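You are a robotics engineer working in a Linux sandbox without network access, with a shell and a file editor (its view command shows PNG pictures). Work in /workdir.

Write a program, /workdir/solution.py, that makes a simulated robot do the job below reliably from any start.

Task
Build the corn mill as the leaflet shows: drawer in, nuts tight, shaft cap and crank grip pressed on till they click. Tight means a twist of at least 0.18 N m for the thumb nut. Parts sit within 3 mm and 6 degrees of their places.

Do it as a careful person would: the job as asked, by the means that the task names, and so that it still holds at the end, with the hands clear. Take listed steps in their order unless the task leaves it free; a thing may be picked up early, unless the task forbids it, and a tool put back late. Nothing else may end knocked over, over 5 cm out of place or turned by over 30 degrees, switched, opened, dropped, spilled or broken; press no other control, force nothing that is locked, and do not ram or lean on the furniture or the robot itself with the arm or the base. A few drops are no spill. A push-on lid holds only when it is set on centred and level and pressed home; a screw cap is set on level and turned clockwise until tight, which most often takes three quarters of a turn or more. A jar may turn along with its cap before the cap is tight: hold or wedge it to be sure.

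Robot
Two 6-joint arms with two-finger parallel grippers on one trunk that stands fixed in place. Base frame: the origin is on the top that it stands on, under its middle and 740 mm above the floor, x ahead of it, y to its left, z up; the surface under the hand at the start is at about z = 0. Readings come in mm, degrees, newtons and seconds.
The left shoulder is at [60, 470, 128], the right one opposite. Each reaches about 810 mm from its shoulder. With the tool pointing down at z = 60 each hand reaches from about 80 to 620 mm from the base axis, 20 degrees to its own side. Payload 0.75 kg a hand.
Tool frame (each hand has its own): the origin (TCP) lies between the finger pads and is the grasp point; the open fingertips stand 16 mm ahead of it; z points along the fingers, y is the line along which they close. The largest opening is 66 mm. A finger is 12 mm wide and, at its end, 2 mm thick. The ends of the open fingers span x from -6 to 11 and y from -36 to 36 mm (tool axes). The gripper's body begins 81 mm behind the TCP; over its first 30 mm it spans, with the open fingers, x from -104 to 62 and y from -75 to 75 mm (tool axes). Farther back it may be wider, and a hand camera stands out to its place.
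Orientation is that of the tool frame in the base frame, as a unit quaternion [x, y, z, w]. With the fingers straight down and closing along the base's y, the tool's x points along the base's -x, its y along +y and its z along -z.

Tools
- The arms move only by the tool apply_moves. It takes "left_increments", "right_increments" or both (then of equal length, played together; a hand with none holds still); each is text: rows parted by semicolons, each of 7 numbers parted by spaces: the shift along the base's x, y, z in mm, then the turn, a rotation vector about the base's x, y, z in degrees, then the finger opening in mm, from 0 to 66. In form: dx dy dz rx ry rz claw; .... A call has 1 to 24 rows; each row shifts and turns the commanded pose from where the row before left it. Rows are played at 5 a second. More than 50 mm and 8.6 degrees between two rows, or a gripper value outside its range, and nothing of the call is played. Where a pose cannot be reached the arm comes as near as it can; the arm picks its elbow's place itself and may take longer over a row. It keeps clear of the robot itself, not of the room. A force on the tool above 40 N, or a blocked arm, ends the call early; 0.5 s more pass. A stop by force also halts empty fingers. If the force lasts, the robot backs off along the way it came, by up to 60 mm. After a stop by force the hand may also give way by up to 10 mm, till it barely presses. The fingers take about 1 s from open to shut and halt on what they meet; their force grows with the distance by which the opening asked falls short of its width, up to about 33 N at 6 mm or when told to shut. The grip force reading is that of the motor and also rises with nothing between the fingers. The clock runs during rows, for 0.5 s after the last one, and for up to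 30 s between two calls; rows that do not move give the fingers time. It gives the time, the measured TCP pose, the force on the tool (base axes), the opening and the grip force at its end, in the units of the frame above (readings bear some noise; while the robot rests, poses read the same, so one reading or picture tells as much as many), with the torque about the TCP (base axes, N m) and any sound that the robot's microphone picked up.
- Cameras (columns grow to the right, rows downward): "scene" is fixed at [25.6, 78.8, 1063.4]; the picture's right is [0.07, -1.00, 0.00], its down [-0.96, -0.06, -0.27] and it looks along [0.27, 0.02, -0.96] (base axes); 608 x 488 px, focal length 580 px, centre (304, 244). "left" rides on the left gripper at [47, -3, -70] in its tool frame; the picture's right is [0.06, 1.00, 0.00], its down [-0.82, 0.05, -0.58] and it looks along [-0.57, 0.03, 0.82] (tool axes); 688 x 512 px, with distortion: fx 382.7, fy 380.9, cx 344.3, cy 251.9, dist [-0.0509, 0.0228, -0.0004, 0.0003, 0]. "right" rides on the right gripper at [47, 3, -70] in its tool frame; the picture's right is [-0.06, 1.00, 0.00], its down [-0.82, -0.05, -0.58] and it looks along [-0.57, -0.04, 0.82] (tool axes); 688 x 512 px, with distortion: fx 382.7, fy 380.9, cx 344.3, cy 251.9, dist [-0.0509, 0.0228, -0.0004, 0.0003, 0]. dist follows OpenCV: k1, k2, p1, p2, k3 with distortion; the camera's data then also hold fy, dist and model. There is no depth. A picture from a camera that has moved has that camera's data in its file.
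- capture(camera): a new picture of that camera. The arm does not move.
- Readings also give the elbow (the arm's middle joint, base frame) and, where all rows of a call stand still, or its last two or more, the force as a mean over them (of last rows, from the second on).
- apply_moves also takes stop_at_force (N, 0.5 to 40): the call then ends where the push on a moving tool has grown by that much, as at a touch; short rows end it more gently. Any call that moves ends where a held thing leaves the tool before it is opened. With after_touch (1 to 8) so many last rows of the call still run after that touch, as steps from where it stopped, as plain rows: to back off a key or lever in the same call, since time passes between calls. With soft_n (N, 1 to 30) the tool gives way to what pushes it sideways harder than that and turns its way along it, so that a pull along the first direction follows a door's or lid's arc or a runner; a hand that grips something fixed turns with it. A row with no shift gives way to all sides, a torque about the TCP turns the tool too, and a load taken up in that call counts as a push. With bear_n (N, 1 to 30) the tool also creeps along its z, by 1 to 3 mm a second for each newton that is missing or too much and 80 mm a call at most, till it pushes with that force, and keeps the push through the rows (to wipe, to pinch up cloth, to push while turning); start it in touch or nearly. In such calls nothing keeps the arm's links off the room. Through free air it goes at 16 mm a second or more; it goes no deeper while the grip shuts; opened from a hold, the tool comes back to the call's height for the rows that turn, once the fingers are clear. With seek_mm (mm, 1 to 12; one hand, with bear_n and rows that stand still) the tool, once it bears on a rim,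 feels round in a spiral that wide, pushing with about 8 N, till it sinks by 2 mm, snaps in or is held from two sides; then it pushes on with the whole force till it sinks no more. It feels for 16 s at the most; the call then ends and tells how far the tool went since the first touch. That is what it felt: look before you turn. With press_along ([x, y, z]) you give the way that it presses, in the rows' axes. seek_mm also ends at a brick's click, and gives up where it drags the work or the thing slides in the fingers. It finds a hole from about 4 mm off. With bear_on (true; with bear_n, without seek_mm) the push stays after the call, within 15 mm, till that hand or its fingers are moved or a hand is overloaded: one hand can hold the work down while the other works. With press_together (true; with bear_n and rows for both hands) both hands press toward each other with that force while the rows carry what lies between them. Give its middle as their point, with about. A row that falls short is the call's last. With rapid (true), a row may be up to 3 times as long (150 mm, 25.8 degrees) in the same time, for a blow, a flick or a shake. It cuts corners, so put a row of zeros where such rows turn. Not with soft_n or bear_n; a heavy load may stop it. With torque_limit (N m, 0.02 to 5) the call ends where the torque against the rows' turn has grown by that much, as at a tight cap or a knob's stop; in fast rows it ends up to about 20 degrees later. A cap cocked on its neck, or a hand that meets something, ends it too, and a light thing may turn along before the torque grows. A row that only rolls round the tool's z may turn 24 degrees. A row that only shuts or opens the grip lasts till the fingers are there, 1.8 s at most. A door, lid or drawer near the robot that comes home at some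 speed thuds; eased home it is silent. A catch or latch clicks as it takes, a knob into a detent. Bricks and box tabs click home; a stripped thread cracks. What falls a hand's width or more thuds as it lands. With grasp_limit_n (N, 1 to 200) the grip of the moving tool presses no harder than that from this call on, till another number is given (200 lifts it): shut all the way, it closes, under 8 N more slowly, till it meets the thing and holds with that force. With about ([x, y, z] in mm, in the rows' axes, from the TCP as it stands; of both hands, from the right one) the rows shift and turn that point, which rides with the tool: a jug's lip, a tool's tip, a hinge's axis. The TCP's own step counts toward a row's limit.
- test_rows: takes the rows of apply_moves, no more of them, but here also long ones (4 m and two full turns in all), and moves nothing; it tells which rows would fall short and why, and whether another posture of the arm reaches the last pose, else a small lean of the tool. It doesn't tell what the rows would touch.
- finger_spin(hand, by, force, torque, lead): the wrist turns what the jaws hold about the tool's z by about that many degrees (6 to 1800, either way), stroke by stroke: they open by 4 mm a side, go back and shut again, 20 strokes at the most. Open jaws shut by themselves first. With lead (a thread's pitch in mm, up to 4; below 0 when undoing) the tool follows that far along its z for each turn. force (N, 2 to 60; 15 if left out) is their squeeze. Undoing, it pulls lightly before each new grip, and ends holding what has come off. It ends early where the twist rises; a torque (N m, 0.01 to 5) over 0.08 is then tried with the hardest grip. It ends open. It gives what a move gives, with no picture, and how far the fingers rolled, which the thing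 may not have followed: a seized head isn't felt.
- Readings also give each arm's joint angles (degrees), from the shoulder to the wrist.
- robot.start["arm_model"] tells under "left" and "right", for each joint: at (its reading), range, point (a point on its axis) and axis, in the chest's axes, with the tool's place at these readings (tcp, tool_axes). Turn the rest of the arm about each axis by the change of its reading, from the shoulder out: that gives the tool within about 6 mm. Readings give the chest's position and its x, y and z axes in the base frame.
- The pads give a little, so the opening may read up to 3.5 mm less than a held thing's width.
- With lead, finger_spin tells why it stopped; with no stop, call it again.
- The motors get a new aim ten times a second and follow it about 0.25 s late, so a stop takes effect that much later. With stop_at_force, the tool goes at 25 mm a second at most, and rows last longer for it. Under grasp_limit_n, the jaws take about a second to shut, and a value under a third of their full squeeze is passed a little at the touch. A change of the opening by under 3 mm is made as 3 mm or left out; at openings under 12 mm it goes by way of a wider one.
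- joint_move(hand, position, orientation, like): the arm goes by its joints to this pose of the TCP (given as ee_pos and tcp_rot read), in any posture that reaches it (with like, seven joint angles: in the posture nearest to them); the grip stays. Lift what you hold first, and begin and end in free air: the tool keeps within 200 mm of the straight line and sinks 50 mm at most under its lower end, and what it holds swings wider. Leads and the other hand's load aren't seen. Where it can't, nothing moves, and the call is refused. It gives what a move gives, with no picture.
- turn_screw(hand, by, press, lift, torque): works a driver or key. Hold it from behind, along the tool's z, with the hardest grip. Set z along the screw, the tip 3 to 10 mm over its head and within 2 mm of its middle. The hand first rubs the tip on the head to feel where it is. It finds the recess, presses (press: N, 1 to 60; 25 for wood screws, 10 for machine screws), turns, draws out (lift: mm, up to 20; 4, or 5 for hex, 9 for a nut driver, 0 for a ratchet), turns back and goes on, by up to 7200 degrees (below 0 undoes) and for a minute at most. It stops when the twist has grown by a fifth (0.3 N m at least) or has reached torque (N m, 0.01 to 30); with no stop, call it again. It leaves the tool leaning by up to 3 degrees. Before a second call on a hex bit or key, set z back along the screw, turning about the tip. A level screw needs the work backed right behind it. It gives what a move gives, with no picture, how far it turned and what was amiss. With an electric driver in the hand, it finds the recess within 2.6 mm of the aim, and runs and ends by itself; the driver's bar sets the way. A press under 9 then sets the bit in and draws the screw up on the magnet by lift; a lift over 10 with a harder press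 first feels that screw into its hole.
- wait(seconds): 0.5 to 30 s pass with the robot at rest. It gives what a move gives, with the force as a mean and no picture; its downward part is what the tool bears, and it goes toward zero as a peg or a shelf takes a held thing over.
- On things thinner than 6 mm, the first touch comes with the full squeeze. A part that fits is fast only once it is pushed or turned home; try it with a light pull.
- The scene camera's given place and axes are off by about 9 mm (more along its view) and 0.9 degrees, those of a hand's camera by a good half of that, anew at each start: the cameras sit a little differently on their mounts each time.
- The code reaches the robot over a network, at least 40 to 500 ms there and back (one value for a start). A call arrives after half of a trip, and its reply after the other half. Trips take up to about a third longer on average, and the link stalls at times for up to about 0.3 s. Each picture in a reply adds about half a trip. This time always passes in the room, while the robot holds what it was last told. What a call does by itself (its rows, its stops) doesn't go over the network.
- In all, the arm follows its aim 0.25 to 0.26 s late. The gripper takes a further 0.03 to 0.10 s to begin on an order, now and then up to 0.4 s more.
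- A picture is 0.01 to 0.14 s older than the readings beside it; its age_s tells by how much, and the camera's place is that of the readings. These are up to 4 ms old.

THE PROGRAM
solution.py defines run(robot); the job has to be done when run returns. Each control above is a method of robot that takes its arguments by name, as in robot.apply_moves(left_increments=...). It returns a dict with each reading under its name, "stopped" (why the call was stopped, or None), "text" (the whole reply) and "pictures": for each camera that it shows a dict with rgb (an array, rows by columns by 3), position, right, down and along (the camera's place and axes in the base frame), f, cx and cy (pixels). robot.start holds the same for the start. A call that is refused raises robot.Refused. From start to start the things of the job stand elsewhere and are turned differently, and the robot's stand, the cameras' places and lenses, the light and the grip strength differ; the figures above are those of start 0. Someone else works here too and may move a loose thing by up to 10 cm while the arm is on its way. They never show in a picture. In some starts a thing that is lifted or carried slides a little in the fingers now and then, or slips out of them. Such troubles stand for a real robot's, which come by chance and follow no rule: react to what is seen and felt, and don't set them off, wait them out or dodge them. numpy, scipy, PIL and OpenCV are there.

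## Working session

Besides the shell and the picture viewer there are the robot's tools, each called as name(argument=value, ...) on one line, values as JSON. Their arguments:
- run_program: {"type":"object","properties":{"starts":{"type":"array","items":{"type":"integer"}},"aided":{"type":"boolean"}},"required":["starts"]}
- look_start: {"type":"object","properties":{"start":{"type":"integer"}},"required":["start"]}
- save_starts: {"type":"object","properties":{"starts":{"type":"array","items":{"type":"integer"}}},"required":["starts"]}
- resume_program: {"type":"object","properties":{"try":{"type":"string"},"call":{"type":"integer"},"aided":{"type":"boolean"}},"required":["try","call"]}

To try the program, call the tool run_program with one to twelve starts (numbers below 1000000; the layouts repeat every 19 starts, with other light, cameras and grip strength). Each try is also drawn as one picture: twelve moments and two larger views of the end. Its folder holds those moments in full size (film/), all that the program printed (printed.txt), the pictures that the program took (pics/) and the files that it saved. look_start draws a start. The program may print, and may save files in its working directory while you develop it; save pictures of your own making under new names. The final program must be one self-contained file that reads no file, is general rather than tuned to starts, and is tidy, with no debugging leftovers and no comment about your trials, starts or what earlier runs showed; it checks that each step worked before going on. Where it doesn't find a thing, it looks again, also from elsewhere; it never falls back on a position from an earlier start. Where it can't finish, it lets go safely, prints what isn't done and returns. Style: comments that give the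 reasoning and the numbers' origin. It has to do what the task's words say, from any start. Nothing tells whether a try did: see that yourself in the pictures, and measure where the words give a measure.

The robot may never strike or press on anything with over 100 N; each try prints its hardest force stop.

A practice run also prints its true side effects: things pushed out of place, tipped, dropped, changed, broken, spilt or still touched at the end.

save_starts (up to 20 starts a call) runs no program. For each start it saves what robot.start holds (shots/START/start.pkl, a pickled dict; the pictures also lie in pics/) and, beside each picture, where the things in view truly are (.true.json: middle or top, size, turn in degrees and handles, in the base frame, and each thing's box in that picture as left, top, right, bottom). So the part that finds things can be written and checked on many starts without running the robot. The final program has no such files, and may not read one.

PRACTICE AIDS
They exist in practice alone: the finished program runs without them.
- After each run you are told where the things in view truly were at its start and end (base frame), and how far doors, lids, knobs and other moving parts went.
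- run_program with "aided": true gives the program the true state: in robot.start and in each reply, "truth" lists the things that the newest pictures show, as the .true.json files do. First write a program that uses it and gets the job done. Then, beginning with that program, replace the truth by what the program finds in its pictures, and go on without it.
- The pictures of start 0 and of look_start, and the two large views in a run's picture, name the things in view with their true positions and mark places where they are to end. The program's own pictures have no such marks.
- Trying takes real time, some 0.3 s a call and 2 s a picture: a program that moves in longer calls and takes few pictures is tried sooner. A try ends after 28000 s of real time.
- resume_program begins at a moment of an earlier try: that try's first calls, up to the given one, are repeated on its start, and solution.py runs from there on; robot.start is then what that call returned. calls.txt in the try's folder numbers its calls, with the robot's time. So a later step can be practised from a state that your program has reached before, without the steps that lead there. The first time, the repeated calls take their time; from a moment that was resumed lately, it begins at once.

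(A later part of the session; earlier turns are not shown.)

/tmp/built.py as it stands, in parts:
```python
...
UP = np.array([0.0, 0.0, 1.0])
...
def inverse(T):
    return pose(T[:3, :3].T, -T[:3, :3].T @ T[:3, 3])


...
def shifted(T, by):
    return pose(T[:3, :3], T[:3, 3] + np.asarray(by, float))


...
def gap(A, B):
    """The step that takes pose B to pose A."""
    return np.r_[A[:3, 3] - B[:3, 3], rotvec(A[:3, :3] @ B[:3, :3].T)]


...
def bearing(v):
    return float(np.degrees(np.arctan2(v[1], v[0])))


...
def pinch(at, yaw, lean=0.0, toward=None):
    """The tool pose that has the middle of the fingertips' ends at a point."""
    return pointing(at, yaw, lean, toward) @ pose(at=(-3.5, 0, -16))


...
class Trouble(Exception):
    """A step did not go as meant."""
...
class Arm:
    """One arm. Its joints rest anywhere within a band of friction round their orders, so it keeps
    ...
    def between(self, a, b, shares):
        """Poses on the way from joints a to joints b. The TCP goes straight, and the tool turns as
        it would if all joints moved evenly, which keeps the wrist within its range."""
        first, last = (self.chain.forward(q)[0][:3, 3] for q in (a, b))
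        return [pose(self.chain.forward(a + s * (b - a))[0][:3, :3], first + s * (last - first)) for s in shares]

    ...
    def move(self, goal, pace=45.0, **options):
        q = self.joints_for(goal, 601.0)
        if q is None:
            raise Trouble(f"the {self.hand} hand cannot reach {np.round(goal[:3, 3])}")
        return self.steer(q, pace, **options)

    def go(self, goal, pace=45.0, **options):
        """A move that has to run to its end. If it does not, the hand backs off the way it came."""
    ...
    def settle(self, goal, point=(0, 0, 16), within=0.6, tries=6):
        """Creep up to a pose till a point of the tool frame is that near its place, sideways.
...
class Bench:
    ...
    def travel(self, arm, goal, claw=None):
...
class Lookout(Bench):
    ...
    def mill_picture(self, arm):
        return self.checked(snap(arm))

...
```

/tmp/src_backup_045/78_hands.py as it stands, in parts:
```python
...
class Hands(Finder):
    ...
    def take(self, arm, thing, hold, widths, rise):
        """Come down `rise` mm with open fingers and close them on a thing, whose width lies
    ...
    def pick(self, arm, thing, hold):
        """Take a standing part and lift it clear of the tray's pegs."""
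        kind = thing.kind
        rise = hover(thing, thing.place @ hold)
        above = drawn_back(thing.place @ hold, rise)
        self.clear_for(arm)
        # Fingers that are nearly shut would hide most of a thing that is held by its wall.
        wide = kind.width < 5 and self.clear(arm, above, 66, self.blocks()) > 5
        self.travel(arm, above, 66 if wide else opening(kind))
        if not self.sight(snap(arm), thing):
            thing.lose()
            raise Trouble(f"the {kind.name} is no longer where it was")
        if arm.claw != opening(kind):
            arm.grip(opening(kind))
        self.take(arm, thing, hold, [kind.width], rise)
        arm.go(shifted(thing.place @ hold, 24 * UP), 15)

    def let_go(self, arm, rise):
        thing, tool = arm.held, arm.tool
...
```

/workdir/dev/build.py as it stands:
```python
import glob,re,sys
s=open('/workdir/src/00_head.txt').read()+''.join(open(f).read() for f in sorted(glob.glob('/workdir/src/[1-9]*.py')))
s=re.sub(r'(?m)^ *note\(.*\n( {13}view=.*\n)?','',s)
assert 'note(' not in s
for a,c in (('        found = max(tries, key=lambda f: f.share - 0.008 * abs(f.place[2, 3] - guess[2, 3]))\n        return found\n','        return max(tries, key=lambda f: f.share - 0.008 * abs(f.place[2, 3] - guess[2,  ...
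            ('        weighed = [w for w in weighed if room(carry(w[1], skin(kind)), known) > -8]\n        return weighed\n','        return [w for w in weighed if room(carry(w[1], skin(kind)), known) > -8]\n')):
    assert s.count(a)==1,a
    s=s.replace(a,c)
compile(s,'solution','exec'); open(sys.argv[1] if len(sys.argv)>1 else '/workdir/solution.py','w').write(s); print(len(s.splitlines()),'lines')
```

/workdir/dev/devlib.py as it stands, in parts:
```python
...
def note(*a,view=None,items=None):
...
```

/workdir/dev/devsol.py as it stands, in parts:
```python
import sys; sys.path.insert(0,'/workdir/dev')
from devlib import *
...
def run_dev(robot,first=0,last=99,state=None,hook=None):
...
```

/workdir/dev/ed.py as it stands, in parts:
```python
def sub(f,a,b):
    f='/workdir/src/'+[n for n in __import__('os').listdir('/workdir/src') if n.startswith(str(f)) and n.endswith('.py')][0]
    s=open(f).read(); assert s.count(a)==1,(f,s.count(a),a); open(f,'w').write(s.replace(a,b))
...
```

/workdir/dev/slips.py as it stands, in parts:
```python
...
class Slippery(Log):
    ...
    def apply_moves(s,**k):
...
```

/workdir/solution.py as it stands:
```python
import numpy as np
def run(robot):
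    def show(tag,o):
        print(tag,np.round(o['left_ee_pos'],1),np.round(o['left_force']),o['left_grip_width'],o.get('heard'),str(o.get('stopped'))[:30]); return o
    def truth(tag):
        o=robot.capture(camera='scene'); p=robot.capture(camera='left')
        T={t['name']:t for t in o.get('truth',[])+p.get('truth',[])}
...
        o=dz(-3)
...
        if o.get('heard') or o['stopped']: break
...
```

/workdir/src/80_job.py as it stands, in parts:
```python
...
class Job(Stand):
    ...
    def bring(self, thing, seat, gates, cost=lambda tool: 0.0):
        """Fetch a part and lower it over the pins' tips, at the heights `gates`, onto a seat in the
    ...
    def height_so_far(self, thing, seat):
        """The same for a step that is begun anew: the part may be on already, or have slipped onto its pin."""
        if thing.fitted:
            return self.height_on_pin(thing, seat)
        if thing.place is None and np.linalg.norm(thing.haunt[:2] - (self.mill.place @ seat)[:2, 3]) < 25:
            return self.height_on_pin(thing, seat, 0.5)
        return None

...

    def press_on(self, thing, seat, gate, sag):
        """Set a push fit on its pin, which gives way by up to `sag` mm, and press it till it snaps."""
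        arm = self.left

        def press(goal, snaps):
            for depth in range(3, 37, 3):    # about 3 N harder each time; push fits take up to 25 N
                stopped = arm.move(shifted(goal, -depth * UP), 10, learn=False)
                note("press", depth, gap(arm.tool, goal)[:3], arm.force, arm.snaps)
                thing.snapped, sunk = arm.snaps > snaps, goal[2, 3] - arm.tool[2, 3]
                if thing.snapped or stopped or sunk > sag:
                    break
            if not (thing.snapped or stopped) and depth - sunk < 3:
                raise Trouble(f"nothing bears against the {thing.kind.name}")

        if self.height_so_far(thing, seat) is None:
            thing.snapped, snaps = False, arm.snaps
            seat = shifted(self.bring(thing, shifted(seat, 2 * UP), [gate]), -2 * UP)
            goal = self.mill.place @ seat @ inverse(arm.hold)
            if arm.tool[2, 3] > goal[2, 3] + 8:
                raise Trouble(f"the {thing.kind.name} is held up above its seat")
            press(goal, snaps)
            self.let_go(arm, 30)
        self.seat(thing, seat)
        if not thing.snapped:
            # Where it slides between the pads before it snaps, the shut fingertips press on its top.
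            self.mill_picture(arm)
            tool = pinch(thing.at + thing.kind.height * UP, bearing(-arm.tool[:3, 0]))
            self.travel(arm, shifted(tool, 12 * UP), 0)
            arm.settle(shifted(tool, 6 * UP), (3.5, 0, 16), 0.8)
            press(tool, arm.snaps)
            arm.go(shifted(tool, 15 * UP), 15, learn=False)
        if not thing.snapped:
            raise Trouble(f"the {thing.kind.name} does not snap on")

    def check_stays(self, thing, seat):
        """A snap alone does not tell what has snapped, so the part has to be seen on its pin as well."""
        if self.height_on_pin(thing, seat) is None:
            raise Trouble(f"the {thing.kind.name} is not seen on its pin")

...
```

resume_program(try="047_start121", call=1144, aided=true)

```text
start 121: the program ran to its end; ended at 1805 s after 18 calls; force stops 0; side effects: mill crank is still touched; mill dome is still touched; picture: runs/050_start121/film.png
truly, at the start (base frame, mm): mill body middle [336.0, 54.0, 92.0], turned -145.0 degrees; meal drawer middle [420.0, 333.0, 29.0], turned -87.0 degrees; burr spring middle [260.0, -227.0, 11.0], turned -90.0 degrees; burr shaft middle [470.0, -226.0, 67.0], turned -90.0 degrees; ring burr middle [471.0, -288.0, 24.0], turned -90.0 degrees; hopper middle [248.0, 328.0, 36.0], turned -53.0 degrees; brass pillar middle [345.0, -162.0, 43.0], turned -90.0 degrees; brass pillar middle [405.0, -161.0, 43.0], turned -90.0 degrees; mill bridge middle [417.0, 223.0, 10.0], turned -87.0 degrees; shaft collar middle [470.0, -161.0, 15.0], turned -90.0 degrees; crank middle [363.0, -293.0, 16.0], turned -90.0 degrees; thumb nut middle [325.0, -227.0, 12.0], turned -90.0 degrees; thumb nut middle [390.0, -226.0,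 12.0], turned -90.0 degrees; crank grip middle [270.0, -162.0, 23.0], turned -90.0 degrees; shaft cap middle [272.0, 224.0, 13.0], turned -87.0 degrees; mill burr tray middle [370.0, -226.0, 10.0], turned -90.0 degrees
truly, at the end (base frame, mm): mill body middle [117.0, 107.0, 92.0], turned -138.0 degrees; meal drawer middle [102.0, 122.0, 38.0], turned -138.0 degrees; burr shaft middle [115.0, 109.0, 153.0], turned 41.0 degrees; ring burr middle [114.0, 110.0, 96.0], turned -77.0 degrees; hopper middle [114.0, 110.0, 118.0], turned 92.0 degrees; brass pillar middle [158.0, 148.0, 115.0], turned -138.0 degrees; mill bridge middle [115.0, 110.0, 160.0], turned 132.0 degrees; shaft collar middle [115.0, 109.0, 177.0], turned -78.0 degrees; crank middle [78.0, 101.0, 200.0], turned -79.0 degrees; thumb nut middle [158.0, 148.0, 174.0], turned -153.0 degrees; thumb nut middle [72.0, 70.0, 174.0], turned 29.0 degrees; crank grip middle [270.0, -162.0, 23.0], turned -90.0 degrees; shaft cap middle [115.0, 108.0, 215.0], turned -123.0 degrees; mill burr tray middle [370.0, -227.0, 10.0], turned -90.0 degrees; dishcloth middle [323.0, -570.0, 18.0], its own corners [[313.0, -483.0, 3.0], [255.0, -606.0, 1.0], [365.0, -666.0, 1.0], [408.0, -456.0, 1.0]], 29% lying open; mill drawer tray middle [363.0, 290.0, 6.0], turned -87.0 degrees
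up [115.2 109.8 229.6] [-2. 10. -6.] 16.7 None None
up [('burr shaft', [114.0, 110.0, 153.0], [90.0, 216.0], 1), ('shaft cap', [114.0, 111.0, 220.0], [211.0, 230.0], 3)]
down [115.3 109.  229.7] [-0. -0.  4.] 16.7 None None
down [115.3 108.4 227.9] [ 0. -2.  5.] 16.7 None None
down [115.5 108.2 225.9] [ 0. -1.  5.] 16.7 None None
down [115.7 107.  225.1] [ 1. -6. 14.] 16.7 None None
down [('burr shaft', [115.0, 109.0, 153.0], [90.0, 216.0], 0), ('shaft cap', [115.0, 108.0, 216.0], [207.0, 225.0], 3)]
down [115.6 106.9 224.9] [ 1. -4. 16.] 16.7 None None
down [115.6 106.9 224.9] [ 1. -2. 18.] 16.7 None None
down [('burr shaft', [115.0, 109.0, 153.0], [90.0, 216.0], 0), ('shaft cap', [115.0, 108.0, 215.0], [207.0, 224.0], 2)]
down [115.6 107.  224.9] [ 1. -5. 22.] 16.7 None None
down [115.8 106.8 223.5] [ 0. -4. 24.] 16.7 None None
down [115.5 106.6 221.3] [ 0. -3. 26.] 16.7 None None
end [('burr shaft', [115.0, 109.0, 153.0], [90.0, 216.0], 0), ('shaft cap', [115.0, 108.0, 215.0], [207.0, 224.0], 0)]
```

```bash
cd /workdir; cp /tmp/final_candidate_047.py solution.py
```

```text
(no output)
```

```bash
cd /workdir; cat > solution.py <<'EOF'
import numpy as np
def run(robot):
    def show(tag,o):
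        print(tag,np.round(o['left_ee_pos'],1),np.round(o['left_force']),o['left_grip_width'],o.get('heard'),str(o.get('stopped'))[:30]); return o
    def truth(tag):
        o=robot.capture(camera='scene'); p=robot.capture(camera='left')
        T={t['name']:t for t in o.get('truth',[])+p.get('truth',[])}
        print(tag,[(n,t['centre'],t.get('foot_top_z'),t.get('tilt')) for n,t in T.items() if n in('shaft cap',)])
    def dz(d,w=0): return robot.apply_moves(left_increments=f'0 0 {d/2} 0 0 0 {w};0 0 {d/2} 0 0 0 {w};0 0 0 0 0 0 {w}')
    dz(22); dz(-6); dz(-4)
    robot.apply_moves(left_increments='0 0 0 0 0 0 29'); truth('let go')
    dz(28,29); robot.apply_moves(left_increments='0 0 0 0 0 0 0'); show('over',dz(-10))
    for k in range(12):
        o=dz(-3)
        if o['left_force'][2]>12 or o.get('heard'): show('down',o)
        if o.get('heard') or o['stopped']: break
    dz(30); truth('end')
EOF
```

```text
(no output)
```

resume_program(try="047_start121", call=1144, aided=true)

```text
start 121: the program ran to its end; ended at 1809 s after 17 calls; force stops 0; side effects: none; picture: runs/051_start121/film.png
truly, at the start (base frame, mm): mill body middle [336.0, 54.0, 92.0], turned -145.0 degrees; meal drawer middle [420.0, 333.0, 29.0], turned -87.0 degrees; burr spring middle [260.0, -227.0, 11.0], turned -90.0 degrees; burr shaft middle [470.0, -226.0, 67.0], turned -90.0 degrees; ring burr middle [471.0, -288.0, 24.0], turned -90.0 degrees; hopper middle [248.0, 328.0, 36.0], turned -53.0 degrees; brass pillar middle [345.0, -162.0, 43.0], turned -90.0 degrees; brass pillar middle [405.0, -161.0, 43.0], turned -90.0 degrees; mill bridge middle [417.0, 223.0, 10.0], turned -87.0 degrees; shaft collar middle [470.0, -161.0, 15.0], turned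 -90.0 degrees; crank middle [363.0, -293.0, 16.0], turned -90.0 degrees; thumb nut middle [325.0, -227.0, 12.0], turned -90.0 degrees; thumb nut middle [390.0, -226.0, 12.0], turned -90.0 degrees; crank grip middle [270.0, -162.0, 23.0], turned -90.0 degrees; shaft cap middle [272.0, 224.0, 13.0], turned -87.0 degrees; mill burr tray middle [370.0, -226.0, 10.0], turned -90.0 degrees
truly, at the end (base frame, mm): mill body middle [117.0, 107.0, 92.0], turned -138.0 degrees; meal drawer middle [102.0, 122.0, 38.0], turned -138.0 degrees; burr shaft middle [114.0, 110.0, 153.0], turned 41.0 degrees; ring burr middle [114.0, 110.0, 96.0], turned -77.0 degrees; hopper middle [114.0, 110.0, 118.0], turned 92.0 degrees; brass pillar middle [158.0, 148.0, 115.0], turned -138.0 degrees; mill bridge middle [115.0, 110.0, 160.0], turned 132.0 degrees; shaft collar middle [114.0, 110.0, 177.0], turned -78.0 degrees; crank middle [77.0, 103.0, 199.0], turned -79.0 degrees; thumb nut middle [158.0, 148.0, 174.0], turned -153.0 degrees; thumb nut middle [72.0, 70.0, 174.0], turned 29.0 degrees; crank grip middle [270.0, -162.0, 23.0], turned -90.0 degrees; shaft cap middle [113.0, 110.0, 215.0], turned -122.0 degrees; mill burr tray middle [370.0, -227.0, 10.0], turned -90.0 degrees; dishcloth middle [323.0, -570.0, 18.0], its own corners [[313.0, -483.0, 3.0], [255.0, -606.0, 1.0], [365.0, -666.0, 1.0], [408.0, -456.0, 1.0]], 29% lying open; mill drawer tray middle [363.0, 290.0, 6.0], turned -87.0 degrees
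let go [('shaft cap', [114.0, 110.0, 216.0], [207.0, 224.0], 0)]
over [115.5 106.3 241.4] [ 1. -9. 11.] 0.0 None None
down [115.5 106.2 241.4] [ 2. -9. 13.] 0.0 None None
down [115.4 106.8 241.4] [ 2. -7. 17.] 0.0 None None
down [115.4 106.6 241.3] [ 0. -7. 18.] 0.0 None None
down [115.6 106.8 241.1] [ 0. -5. 22.] 0.0 None None
down [115.7 106.7 240.5] [ 0. -5. 24.] 0.0 snap None
end [('shaft cap', [113.0, 110.0, 215.0], [206.0, 223.0], 1)]
```

```bash
cd /workdir; cp /tmp/final_candidate_047.py solution.py; grep -n "snaps\|snapped" src/*.py | cut -c1-150
```

```text
src/50_arm.py:62:        self.snaps = 0                                            # how often something was heard to snap in
src/50_arm.py:67:        self.snaps += any(word in str(reply.get("heard")) for word in ("snap", "click"))
src/55_room.py:16:        self.snapped = False   # whether it has been heard to go home
src/80_job.py:389:        """Set a push fit on its pin, which gives way by up to `sag` mm, and press it till it snaps."""
src/80_job.py:392:        def press(goal, snaps):
src/80_job.py:395:                note("press", depth, gap(arm.tool, goal)[:3], arm.force, arm.snaps)
src/80_job.py:396:                thing.snapped, sunk = arm.snaps > snaps, goal[2, 3] - arm.tool[2, 3]
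src/80_job.py:397:                if thing.snapped or stopped or sunk > sag:
src/80_job.py:399:            if not (thing.snapped or stopped) and depth - sunk < 3:
src/80_job.py:403:            thing.snapped, snaps = False, arm.snaps
src/80_job.py:408:            press(goal, snaps)
src/80_job.py:411:        if not thing.snapped:
src/80_job.py:412:            # Where it slides between the pads before it snaps, the shut fingertips press on its top.
src/80_job.py:417:            press(tool, arm.snaps)
src/80_job.py:419:        if not thing.snapped:
src/80_job.py:423:        """A snap alone does not tell what has snapped, so the part has to be seen on its pin as well."""
```

```bash
cd /workdir; grep -c "arm.snapped" src/80_job.py; cp -r src /tmp/src_backup_047; cat > /tmp/fix4.py <<'EOF'
import sys; sys.path.insert(0,'/workdir/dev')
from ed import *
sub(50,"        self.snaps = 0                                            # how often something was heard to snap in\n",
       "        self.snapped = False                                      # whether a snap was heard since its last pick\n")
sub(50,'self.snaps += any(','self.snapped |= any(')
sub(55,"        self.snapped = False   # whether it has been heard to go home\n","")
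sub(78,'''        self.take(arm, thing, hold, [kind.width], rise)
        arm.go(shifted(thing.place @ hold, 24 * UP), 15)
''','''        self.take(arm, thing, hold, [kind.width], rise)
        arm.go(shifted(thing.place @ hold, 24 * UP), 15)
        arm.snapped = False
''')
between(80,'    def press_on(self, thing, seat, gate, sag):','    def check_stays(','''    def press_on(self, thing, seat, gate, sag):
        """Set a push fit on its pin, which gives way by up to `sag` mm, and press it till it snaps."""
        arm = self.left

        def press(goal):
            for depth in range(3, 37, 3):    # about 3 N harder each time; push fits take up to 25 N
                stopped = arm.move(shifted(goal, -depth * UP), 10, learn=False)
                note("press", depth, gap(arm.tool, goal)[:3], arm.force, arm.snapped)
                if arm.snapped or stopped:
                    return
                sunk = goal[2, 3] - arm.tool[2, 3]
                if sunk > sag:
                    break
            if depth - sunk < 3:
                raise Trouble(f"nothing bears against the {thing.kind.name}")

        # Once it has slid past its catch it stays loose under any force, so it is taken off and set on anew.
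        loose = thing.fitted and not arm.snapped
        if self.height_so_far(thing, seat) is None or loose:
            seat = shifted(self.bring(thing, shifted(seat, 2 * UP), [gate]), -2 * UP)
            goal = self.mill.place @ seat @ inverse(arm.hold)
            if arm.tool[2, 3] > goal[2, 3] + 8:
                raise Trouble(f"the {thing.kind.name} is held up above its seat")
            press(goal)
            self.let_go(arm, 30)
        self.seat(thing, seat)
        if not arm.snapped:
            # Where it slides between the pads before it snaps, the shut fingertips press on its top.
            self.mill_picture(arm)
            tool = pinch(thing.at + thing.kind.height * UP, bearing(-arm.tool[:3, 0]))
            self.travel(arm, shifted(tool, 12 * UP), 0)
            arm.settle(shifted(tool, 6 * UP), (3.5, 0, 16), 0.8)
            press(tool)
            arm.go(shifted(tool, 15 * UP), 15, learn=False)
        if not arm.snapped:
            raise Trouble(f"the {thing.kind.name} does not snap on")

''')
EOF
grep -q "arm.snapped" src/80_job.py || python3 /tmp/fix4.py; python3 dev/build.py /tmp/built.py && python3 dev/unused.py /tmp/built.py | head -2; grep -n "snaps\b\|snapped" /tmp/built.py | cut -c1-130; sed -n '/def can_take/,/def take/p' src/78_hands.py; sed -n '/^def hover/,/^class/p' src/78_hands.py
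cat > solution.py <<'EOF'
import sys,os; sys.path.insert(0,'/workdir/dev')
from devsol import *
def hook(job,rb):
    for a in job.arms: a.snapped=False
    real=Job.attempt; move=Arm.move; first=[False]
    def attempt(self,name,*a):
        first[0]='press' in name
        return real(self,name,*a)
    Job.attempt=attempt
    rec=Job.recover; n=[0]
    def weak(self,goal,pace=45.0,**o):
        if first[0] and sys._getframe(1).f_code.co_name=='press': return 'injected: no press'
        return move(self,goal,pace,**o)
    Arm.move=weak
    po=Job.press_on
    def press_on(self,*a):
        try: return po(self,*a)
        finally: first[0]=False
    Job.press_on=press_on
def run(robot):
    run_dev(robot,14,99,'040_start88/state_1004.pkl',hook)
EOF
```

```text
0
2712 lines
unused arg blocks rays 229
longest 120 >130: 0 >120: 0
671:        self.snapped = False                                      # whether a snap was heard since its last pick
676:        self.snapped |= any(word in str(reply.get("heard")) for word in ("snap", "click"))
1808:        arm.snapped = False
2565:        """Set a push fit on its pin, which gives way by up to `sag` mm, and press it till it snaps."""
2571:                if arm.snapped or stopped:
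2580:        loose = thing.fitted and not arm.snapped
2589:        if not arm.snapped:
2590:            # Where it slides between the pads before it snaps, the shut fingertips press on its top.
2597:        if not arm.snapped:
2601:        """A snap alone does not tell what has snapped, so the part has to be seen on its pin as well."""
    def can_take(self, arm, thing):
        blocks, tools = self.blocks(thing, *self.trays), (thing.place @ hold for hold in thing.kind.holds)
        return thing.upright and any(self.awkwardness(arm, T, hover(thing, T), opening(thing.kind), blocks) < np.inf
                                     for T in tools)

    def choose(self, arm, thing, places, rise, extra=lambda tool: 0):
        """The best way to hold a thing, given where it is and the places where it may go."""
        kind, blocks = thing.kind, self.blocks(thing, *self.trays)
        costs, best = {}, (np.inf, None, None)
        for hold in kind.holds:
            tool = thing.place @ hold
            if (180 - lean_of(tool)) / 1.5 > best[0]:
                continue
            first = self.awkwardness(arm, tool, hover(thing, tool), opening(kind), blocks)
            for place in places if first < best[0] else ():
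                tool = place @ hold
                key = tuple(np.round(tool[:3].ravel(), 1))
                if key not in costs:
                    costs[key] = self.awkwardness(arm, tool, rise, kind.width + 9, blocks) + extra(tool)
                if first + costs[key] < best[0]:
                    best = (first + costs[key], hold, place)
        if best[1] is None:
            raise Trouble(f"the {arm.hand} hand finds no way to take the {kind.name}")
        return best[1:]

    def take(self, arm, thing, hold, widths, rise):
def hover(thing, tool):
    """How far above its hold a hand waits, with the fingertips just over the thing's top."""
    return max(14.0, thing.blocks()[:, 6].max() + 14 - carry(tool, (3.5, 0, 16))[2])


# To stand a fallen part up: the point of it that is taken, its width there, and the lean from
# which it will drop back on its foot when let go, with some margin.
RIGHTING = {SPRING: ((0, 0, 7), 15.6, 28), SHAFT: ((0, 0, 58), 9.8, 8), RING: ((0, 0, 20), 47.6, 32),
            HOPPER: ((0, 0, 14), 55.8, 27), PILLAR: ((0, 0, 50), 15.8, 3), NUT: ((0, 0, 10), 24.7, 22),
            COLLAR: ((0, 0, 11), 33.4, 35), GRIP: ((0, 0, 26), 30.0, 15), CAP: ((0, 0, 7), 18.0, 28),
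            BRIDGE: ((0, 0, 6), 12.0, 45), CRANK: ((34, 0, 4), 11.0, 45)}
TWO_ENDED = (SPRING, RING, PILLAR, COLLAR, BRIDGE)    # these are the same either way up
# Steps from that point to others, by which a long part can be drawn out of a tight place.
CLEARING_STEPS = {SHAFT: np.outer((-10, 15, 40), UP), PILLAR: np.outer((-38, -11, 16), UP),
                  BRIDGE: np.outer((-40, 0, 40), heading(0)), CRANK: np.outer((-10, 25), heading(0))}


class Hands(Finder):
```

resume_program(try="040_start88", call=1004)

```text
start 88: the program ran to its end; ended at 1926 s after 182 calls; force stops 0; side effects: none; picture: runs/052_start88/film.png
truly, at the start (base frame, mm): mill body middle [368.0, 143.0, 92.0], turned 175.0 degrees; meal drawer middle [429.0, 430.0, 29.0], turned -90.0 degrees; burr spring middle [265.0, -145.0, 11.0], turned -86.0 degrees; burr shaft middle [475.0, -131.0, 67.0], turned -86.0 degrees; ring burr middle [479.0, -193.0, 24.0], turned -86.0 degrees; hopper middle [285.0, 435.0, 36.0], turned -90.0 degrees; brass pillar middle [346.0, -74.0, 43.0], turned -86.0 degrees; brass pillar middle [405.0, -70.0, 43.0], turned -86.0 degrees; mill bridge middle [420.0, 320.0, 10.0], turned -90.0 degrees; shaft collar middle [470.0, -66.0, 15.0], turned -86.0 degrees; crank middle [372.0, -204.0, 16.0], turned -86.0 degrees; thumb nut middle [330.0, -141.0, 12.0], turned -86.0 degrees; thumb nut middle [395.0, -136.0, 12.0], turned -86.0 degrees; crank grip middle [271.0, -79.0, 23.0], turned -86.0 degrees; shaft cap middle [275.0, 330.0, 13.0], turned -90.0 degrees; mill burr tray middle [375.0, -138.0, 10.0], turned -86.0 degrees
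truly, at the end (base frame, mm): mill body middle [227.0, 158.0, 92.0], turned 176.0 degrees; meal drawer middle [230.0, 178.0, 38.0], turned 176.0 degrees; burr shaft middle [226.0, 162.0, 153.0], turned -5.0 degrees; hopper middle [227.0, 162.0, 118.0], turned 27.0 degrees; brass pillar middle [284.0, 157.0, 115.0], turned -175.0 degrees; brass pillar middle [169.0, 166.0, 115.0], turned 27.0 degrees; mill bridge middle [226.0, 162.0, 160.0], turned -95.0 degrees; shaft collar middle [226.0, 162.0, 177.0], turned 44.0 degrees; crank middle [194.0, 184.0, 198.0], turned -125.0 degrees; thumb nut middle [285.0, 156.0, 174.0], turned 164.0 degrees; thumb nut middle [169.0, 165.0, 174.0], turned 17.0 degrees; crank grip middle [160.0, 208.0, 210.0], turned 29.0 degrees; shaft cap middle [224.0, 163.0, 215.0], turned -123.0 degrees; mill drawer tray middle [370.0, 390.0, 6.0], turned -90.0 degrees; dishcloth middle [323.0, -470.0, 18.0], its own corners [[313.0, -383.0, 3.0], [255.0, -506.0, 1.0], [365.0, -566.0, 1.0], [408.0, -356.0, 1.0]], 29% lying open; mill burr tray middle [375.0, -138.0, 10.0], turned -86.0 degrees
Trying again to press the shaft cap on, since the shaft cap does not snap on.
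Trying again to press the crank grip on, since the crank grip does not snap on.
done
```

```bash
cd /workdir; cp /tmp/final_candidate_047.py solution.py; R=$(ls -d runs/05*_start88 | tail -1); echo $R; grep -v " mill \| colour " $R/notes.txt | cut -c1-110
```

```text
runs/052_start88
1004 ## STEP 14 press the shaft cap on
1008 sight shaft cap 0.90 45 [0.9 1.4 0.1 0.0 0.0 -0.0] 0.98
1019 held shaft cap 0.97 33 17.00 [0.2 0.2 -0.2 -0.0 0.2 0.0]
1025 over [-0.1 0.1 -1.6 0.2 0.3 0.1]
1030 gate 216.00 [0.0 0.0] -1.22 [0.6 0.4 6.5]
1031 seat -1.42 [0.0 0.0] [2.7 -4.5 11.1]
1031 press 3 [-0.1 -0.4 0.6] [2.7 -4.5 11.1] False
1039 press 3 [-0.2 -0.2 6.9] [0.3 -2.9 4.7] False
1040 TROUBLE the shaft cap does not snap on
1041 fitted shaft cap 0.96 30 [-0.3 -0.1 1.5 0.1 -0.2 -0.0]
1045 sight shaft cap 0.97 46 [0.2 -0.9 0.1 0.0 -0.0 -0.0] 0.89
1055 held shaft cap 1.00 33 17.00 [0.2 0.1 -0.4 -0.0 0.3 0.0]
1058 over [-0.5 0.1 0.4 -0.1 0.1 -0.0]
1063 gate 216.00 [0.0 0.0] -1.37 [1.0 -1.3 6.0]
1064 seat -1.37 [0.0 0.0] [6.5 -11.4 4.3]
1065 press 3 [-0.1 -1.0 0.7] [0.1 -0.7 12.4] False
1066 press 6 [-0.1 -1.0 0.6] [0.8 -2.9 19.1] False
1067 press 9 [-0.4 -0.5 -0.5] [-0.3 -0.6 20.2] True
1071 fitted shaft cap 0.95 49 [-0.3 0.4 -0.2 0.6 -0.5 -0.0]
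1071 == STATE 14 press the shaft cap on 1071 t None
1071 ## STEP 15 press the crank grip on
1073 crank 0.69 60 -32.60 [68.0 -43.3 209.7]
1076 sight crank grip 0.89 85 [-0.3 1.1 -0.0 0.0 -0.0 0.0] 0.94
1086 held crank grip 0.70 58 28.30 [-0.2 0.0 -0.1 -0.1 -0.1 -0.0]
1091 put 1.21 [0.3 3.3 14.6]
1099 sight crank grip 0.68 49 [1.6 1.1 -0.0 -0.0 0.0 0.0] 0.95
1111 held crank grip 0.90 68 28.30 [0.4 0.1 0.3 0.1 -0.2 0.0]
1111 crank 0.37 22 -32.82 [68.0 -43.6 209.5]
1113 over [0.5 -0.0 -1.5 0.4 0.0 0.1]
1117 gate 209.70 [0.0 0.0] -2.06 [-0.7 -1.8 4.4]
1119 seat -2.05 [0.0 0.0] [-0.6 2.8 6.4]
1119 press 3 [-0.2 -0.3 -0.1] [-0.6 2.8 6.4] False
1128 press 3 [0.6 0.2 6.1] [2.4 -5.4 -0.8] False
1129 TROUBLE the crank grip does not snap on
1131 crank 0.54 27 -32.70 [67.9 -43.6 209.5]
1132 fitted crank grip 0.75 44 [-0.4 0.0 0.3 -0.8 -0.8 -0.0]
1134 sight crank grip 0.88 71 [-0.1 0.4 0.1 -0.0 -0.0 -0.0] 0.97
1143 held crank grip 0.71 53 28.50 [0.2 0.1 -0.2 0.0 -0.4 0.0]
1143 crank 0.39 22 -33.06 [67.7 -43.9 209.5]
1150 over [-0.1 0.3 0.9 -0.2 -0.0 -0.2]
1156 gate 209.53 [0.0 0.0] -3.35 [0.1 -1.4 4.7]
1157 seat -0.26 [0.0 0.0] [0.0 -1.0 5.9]
1158 press 3 [-1.1 -1.4 -1.7] [-0.2 -2.9 10.1] False
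1159 press 6 [-1.2 -1.0 -1.4] [0.7 -7.2 7.8] False
1160 press 9 [-2.1 -1.2 -4.1] [-3.3 3.6 13.5] True
1165 crank 0.55 27 -31.85 [68.5 -42.7 209.5]
1166 fitted crank grip 0.40 24 [-0.0 -0.1 2.0 0.4 -0.1 0.0]
1166 == STATE 15 press the crank grip on 1166 t None
1166 ## STEP 16 turn the crank to its place
1168 crank 0.67 34 -31.70 [68.6 -42.5 209.5]
1183 crank 0.61 30 -31.14 [69.0 -41.8 209.5]
1183 == STATE 16 turn the crank to its place 1183 t None
1183 ## STEP 17 see that the drawer has stayed in
1185 drawer gap 0.50 0.44 0.92
1185 == STATE 17 see that the drawer has stayed in 1185 t None
```

```bash
cd /workdir; python3 dev/build.py; cp solution.py /tmp/final_candidate_053.py; cp -r src /tmp/src_backup_053; python3 dev/unused.py solution.py | head -2; grep -c "note(\|open(" solution.py; python3 -B -c "import solution; print('imports ok')"
```

```text
2712 lines
unused arg blocks rays 229
longest 120 >130: 0 >120: 0
0
imports ok
```

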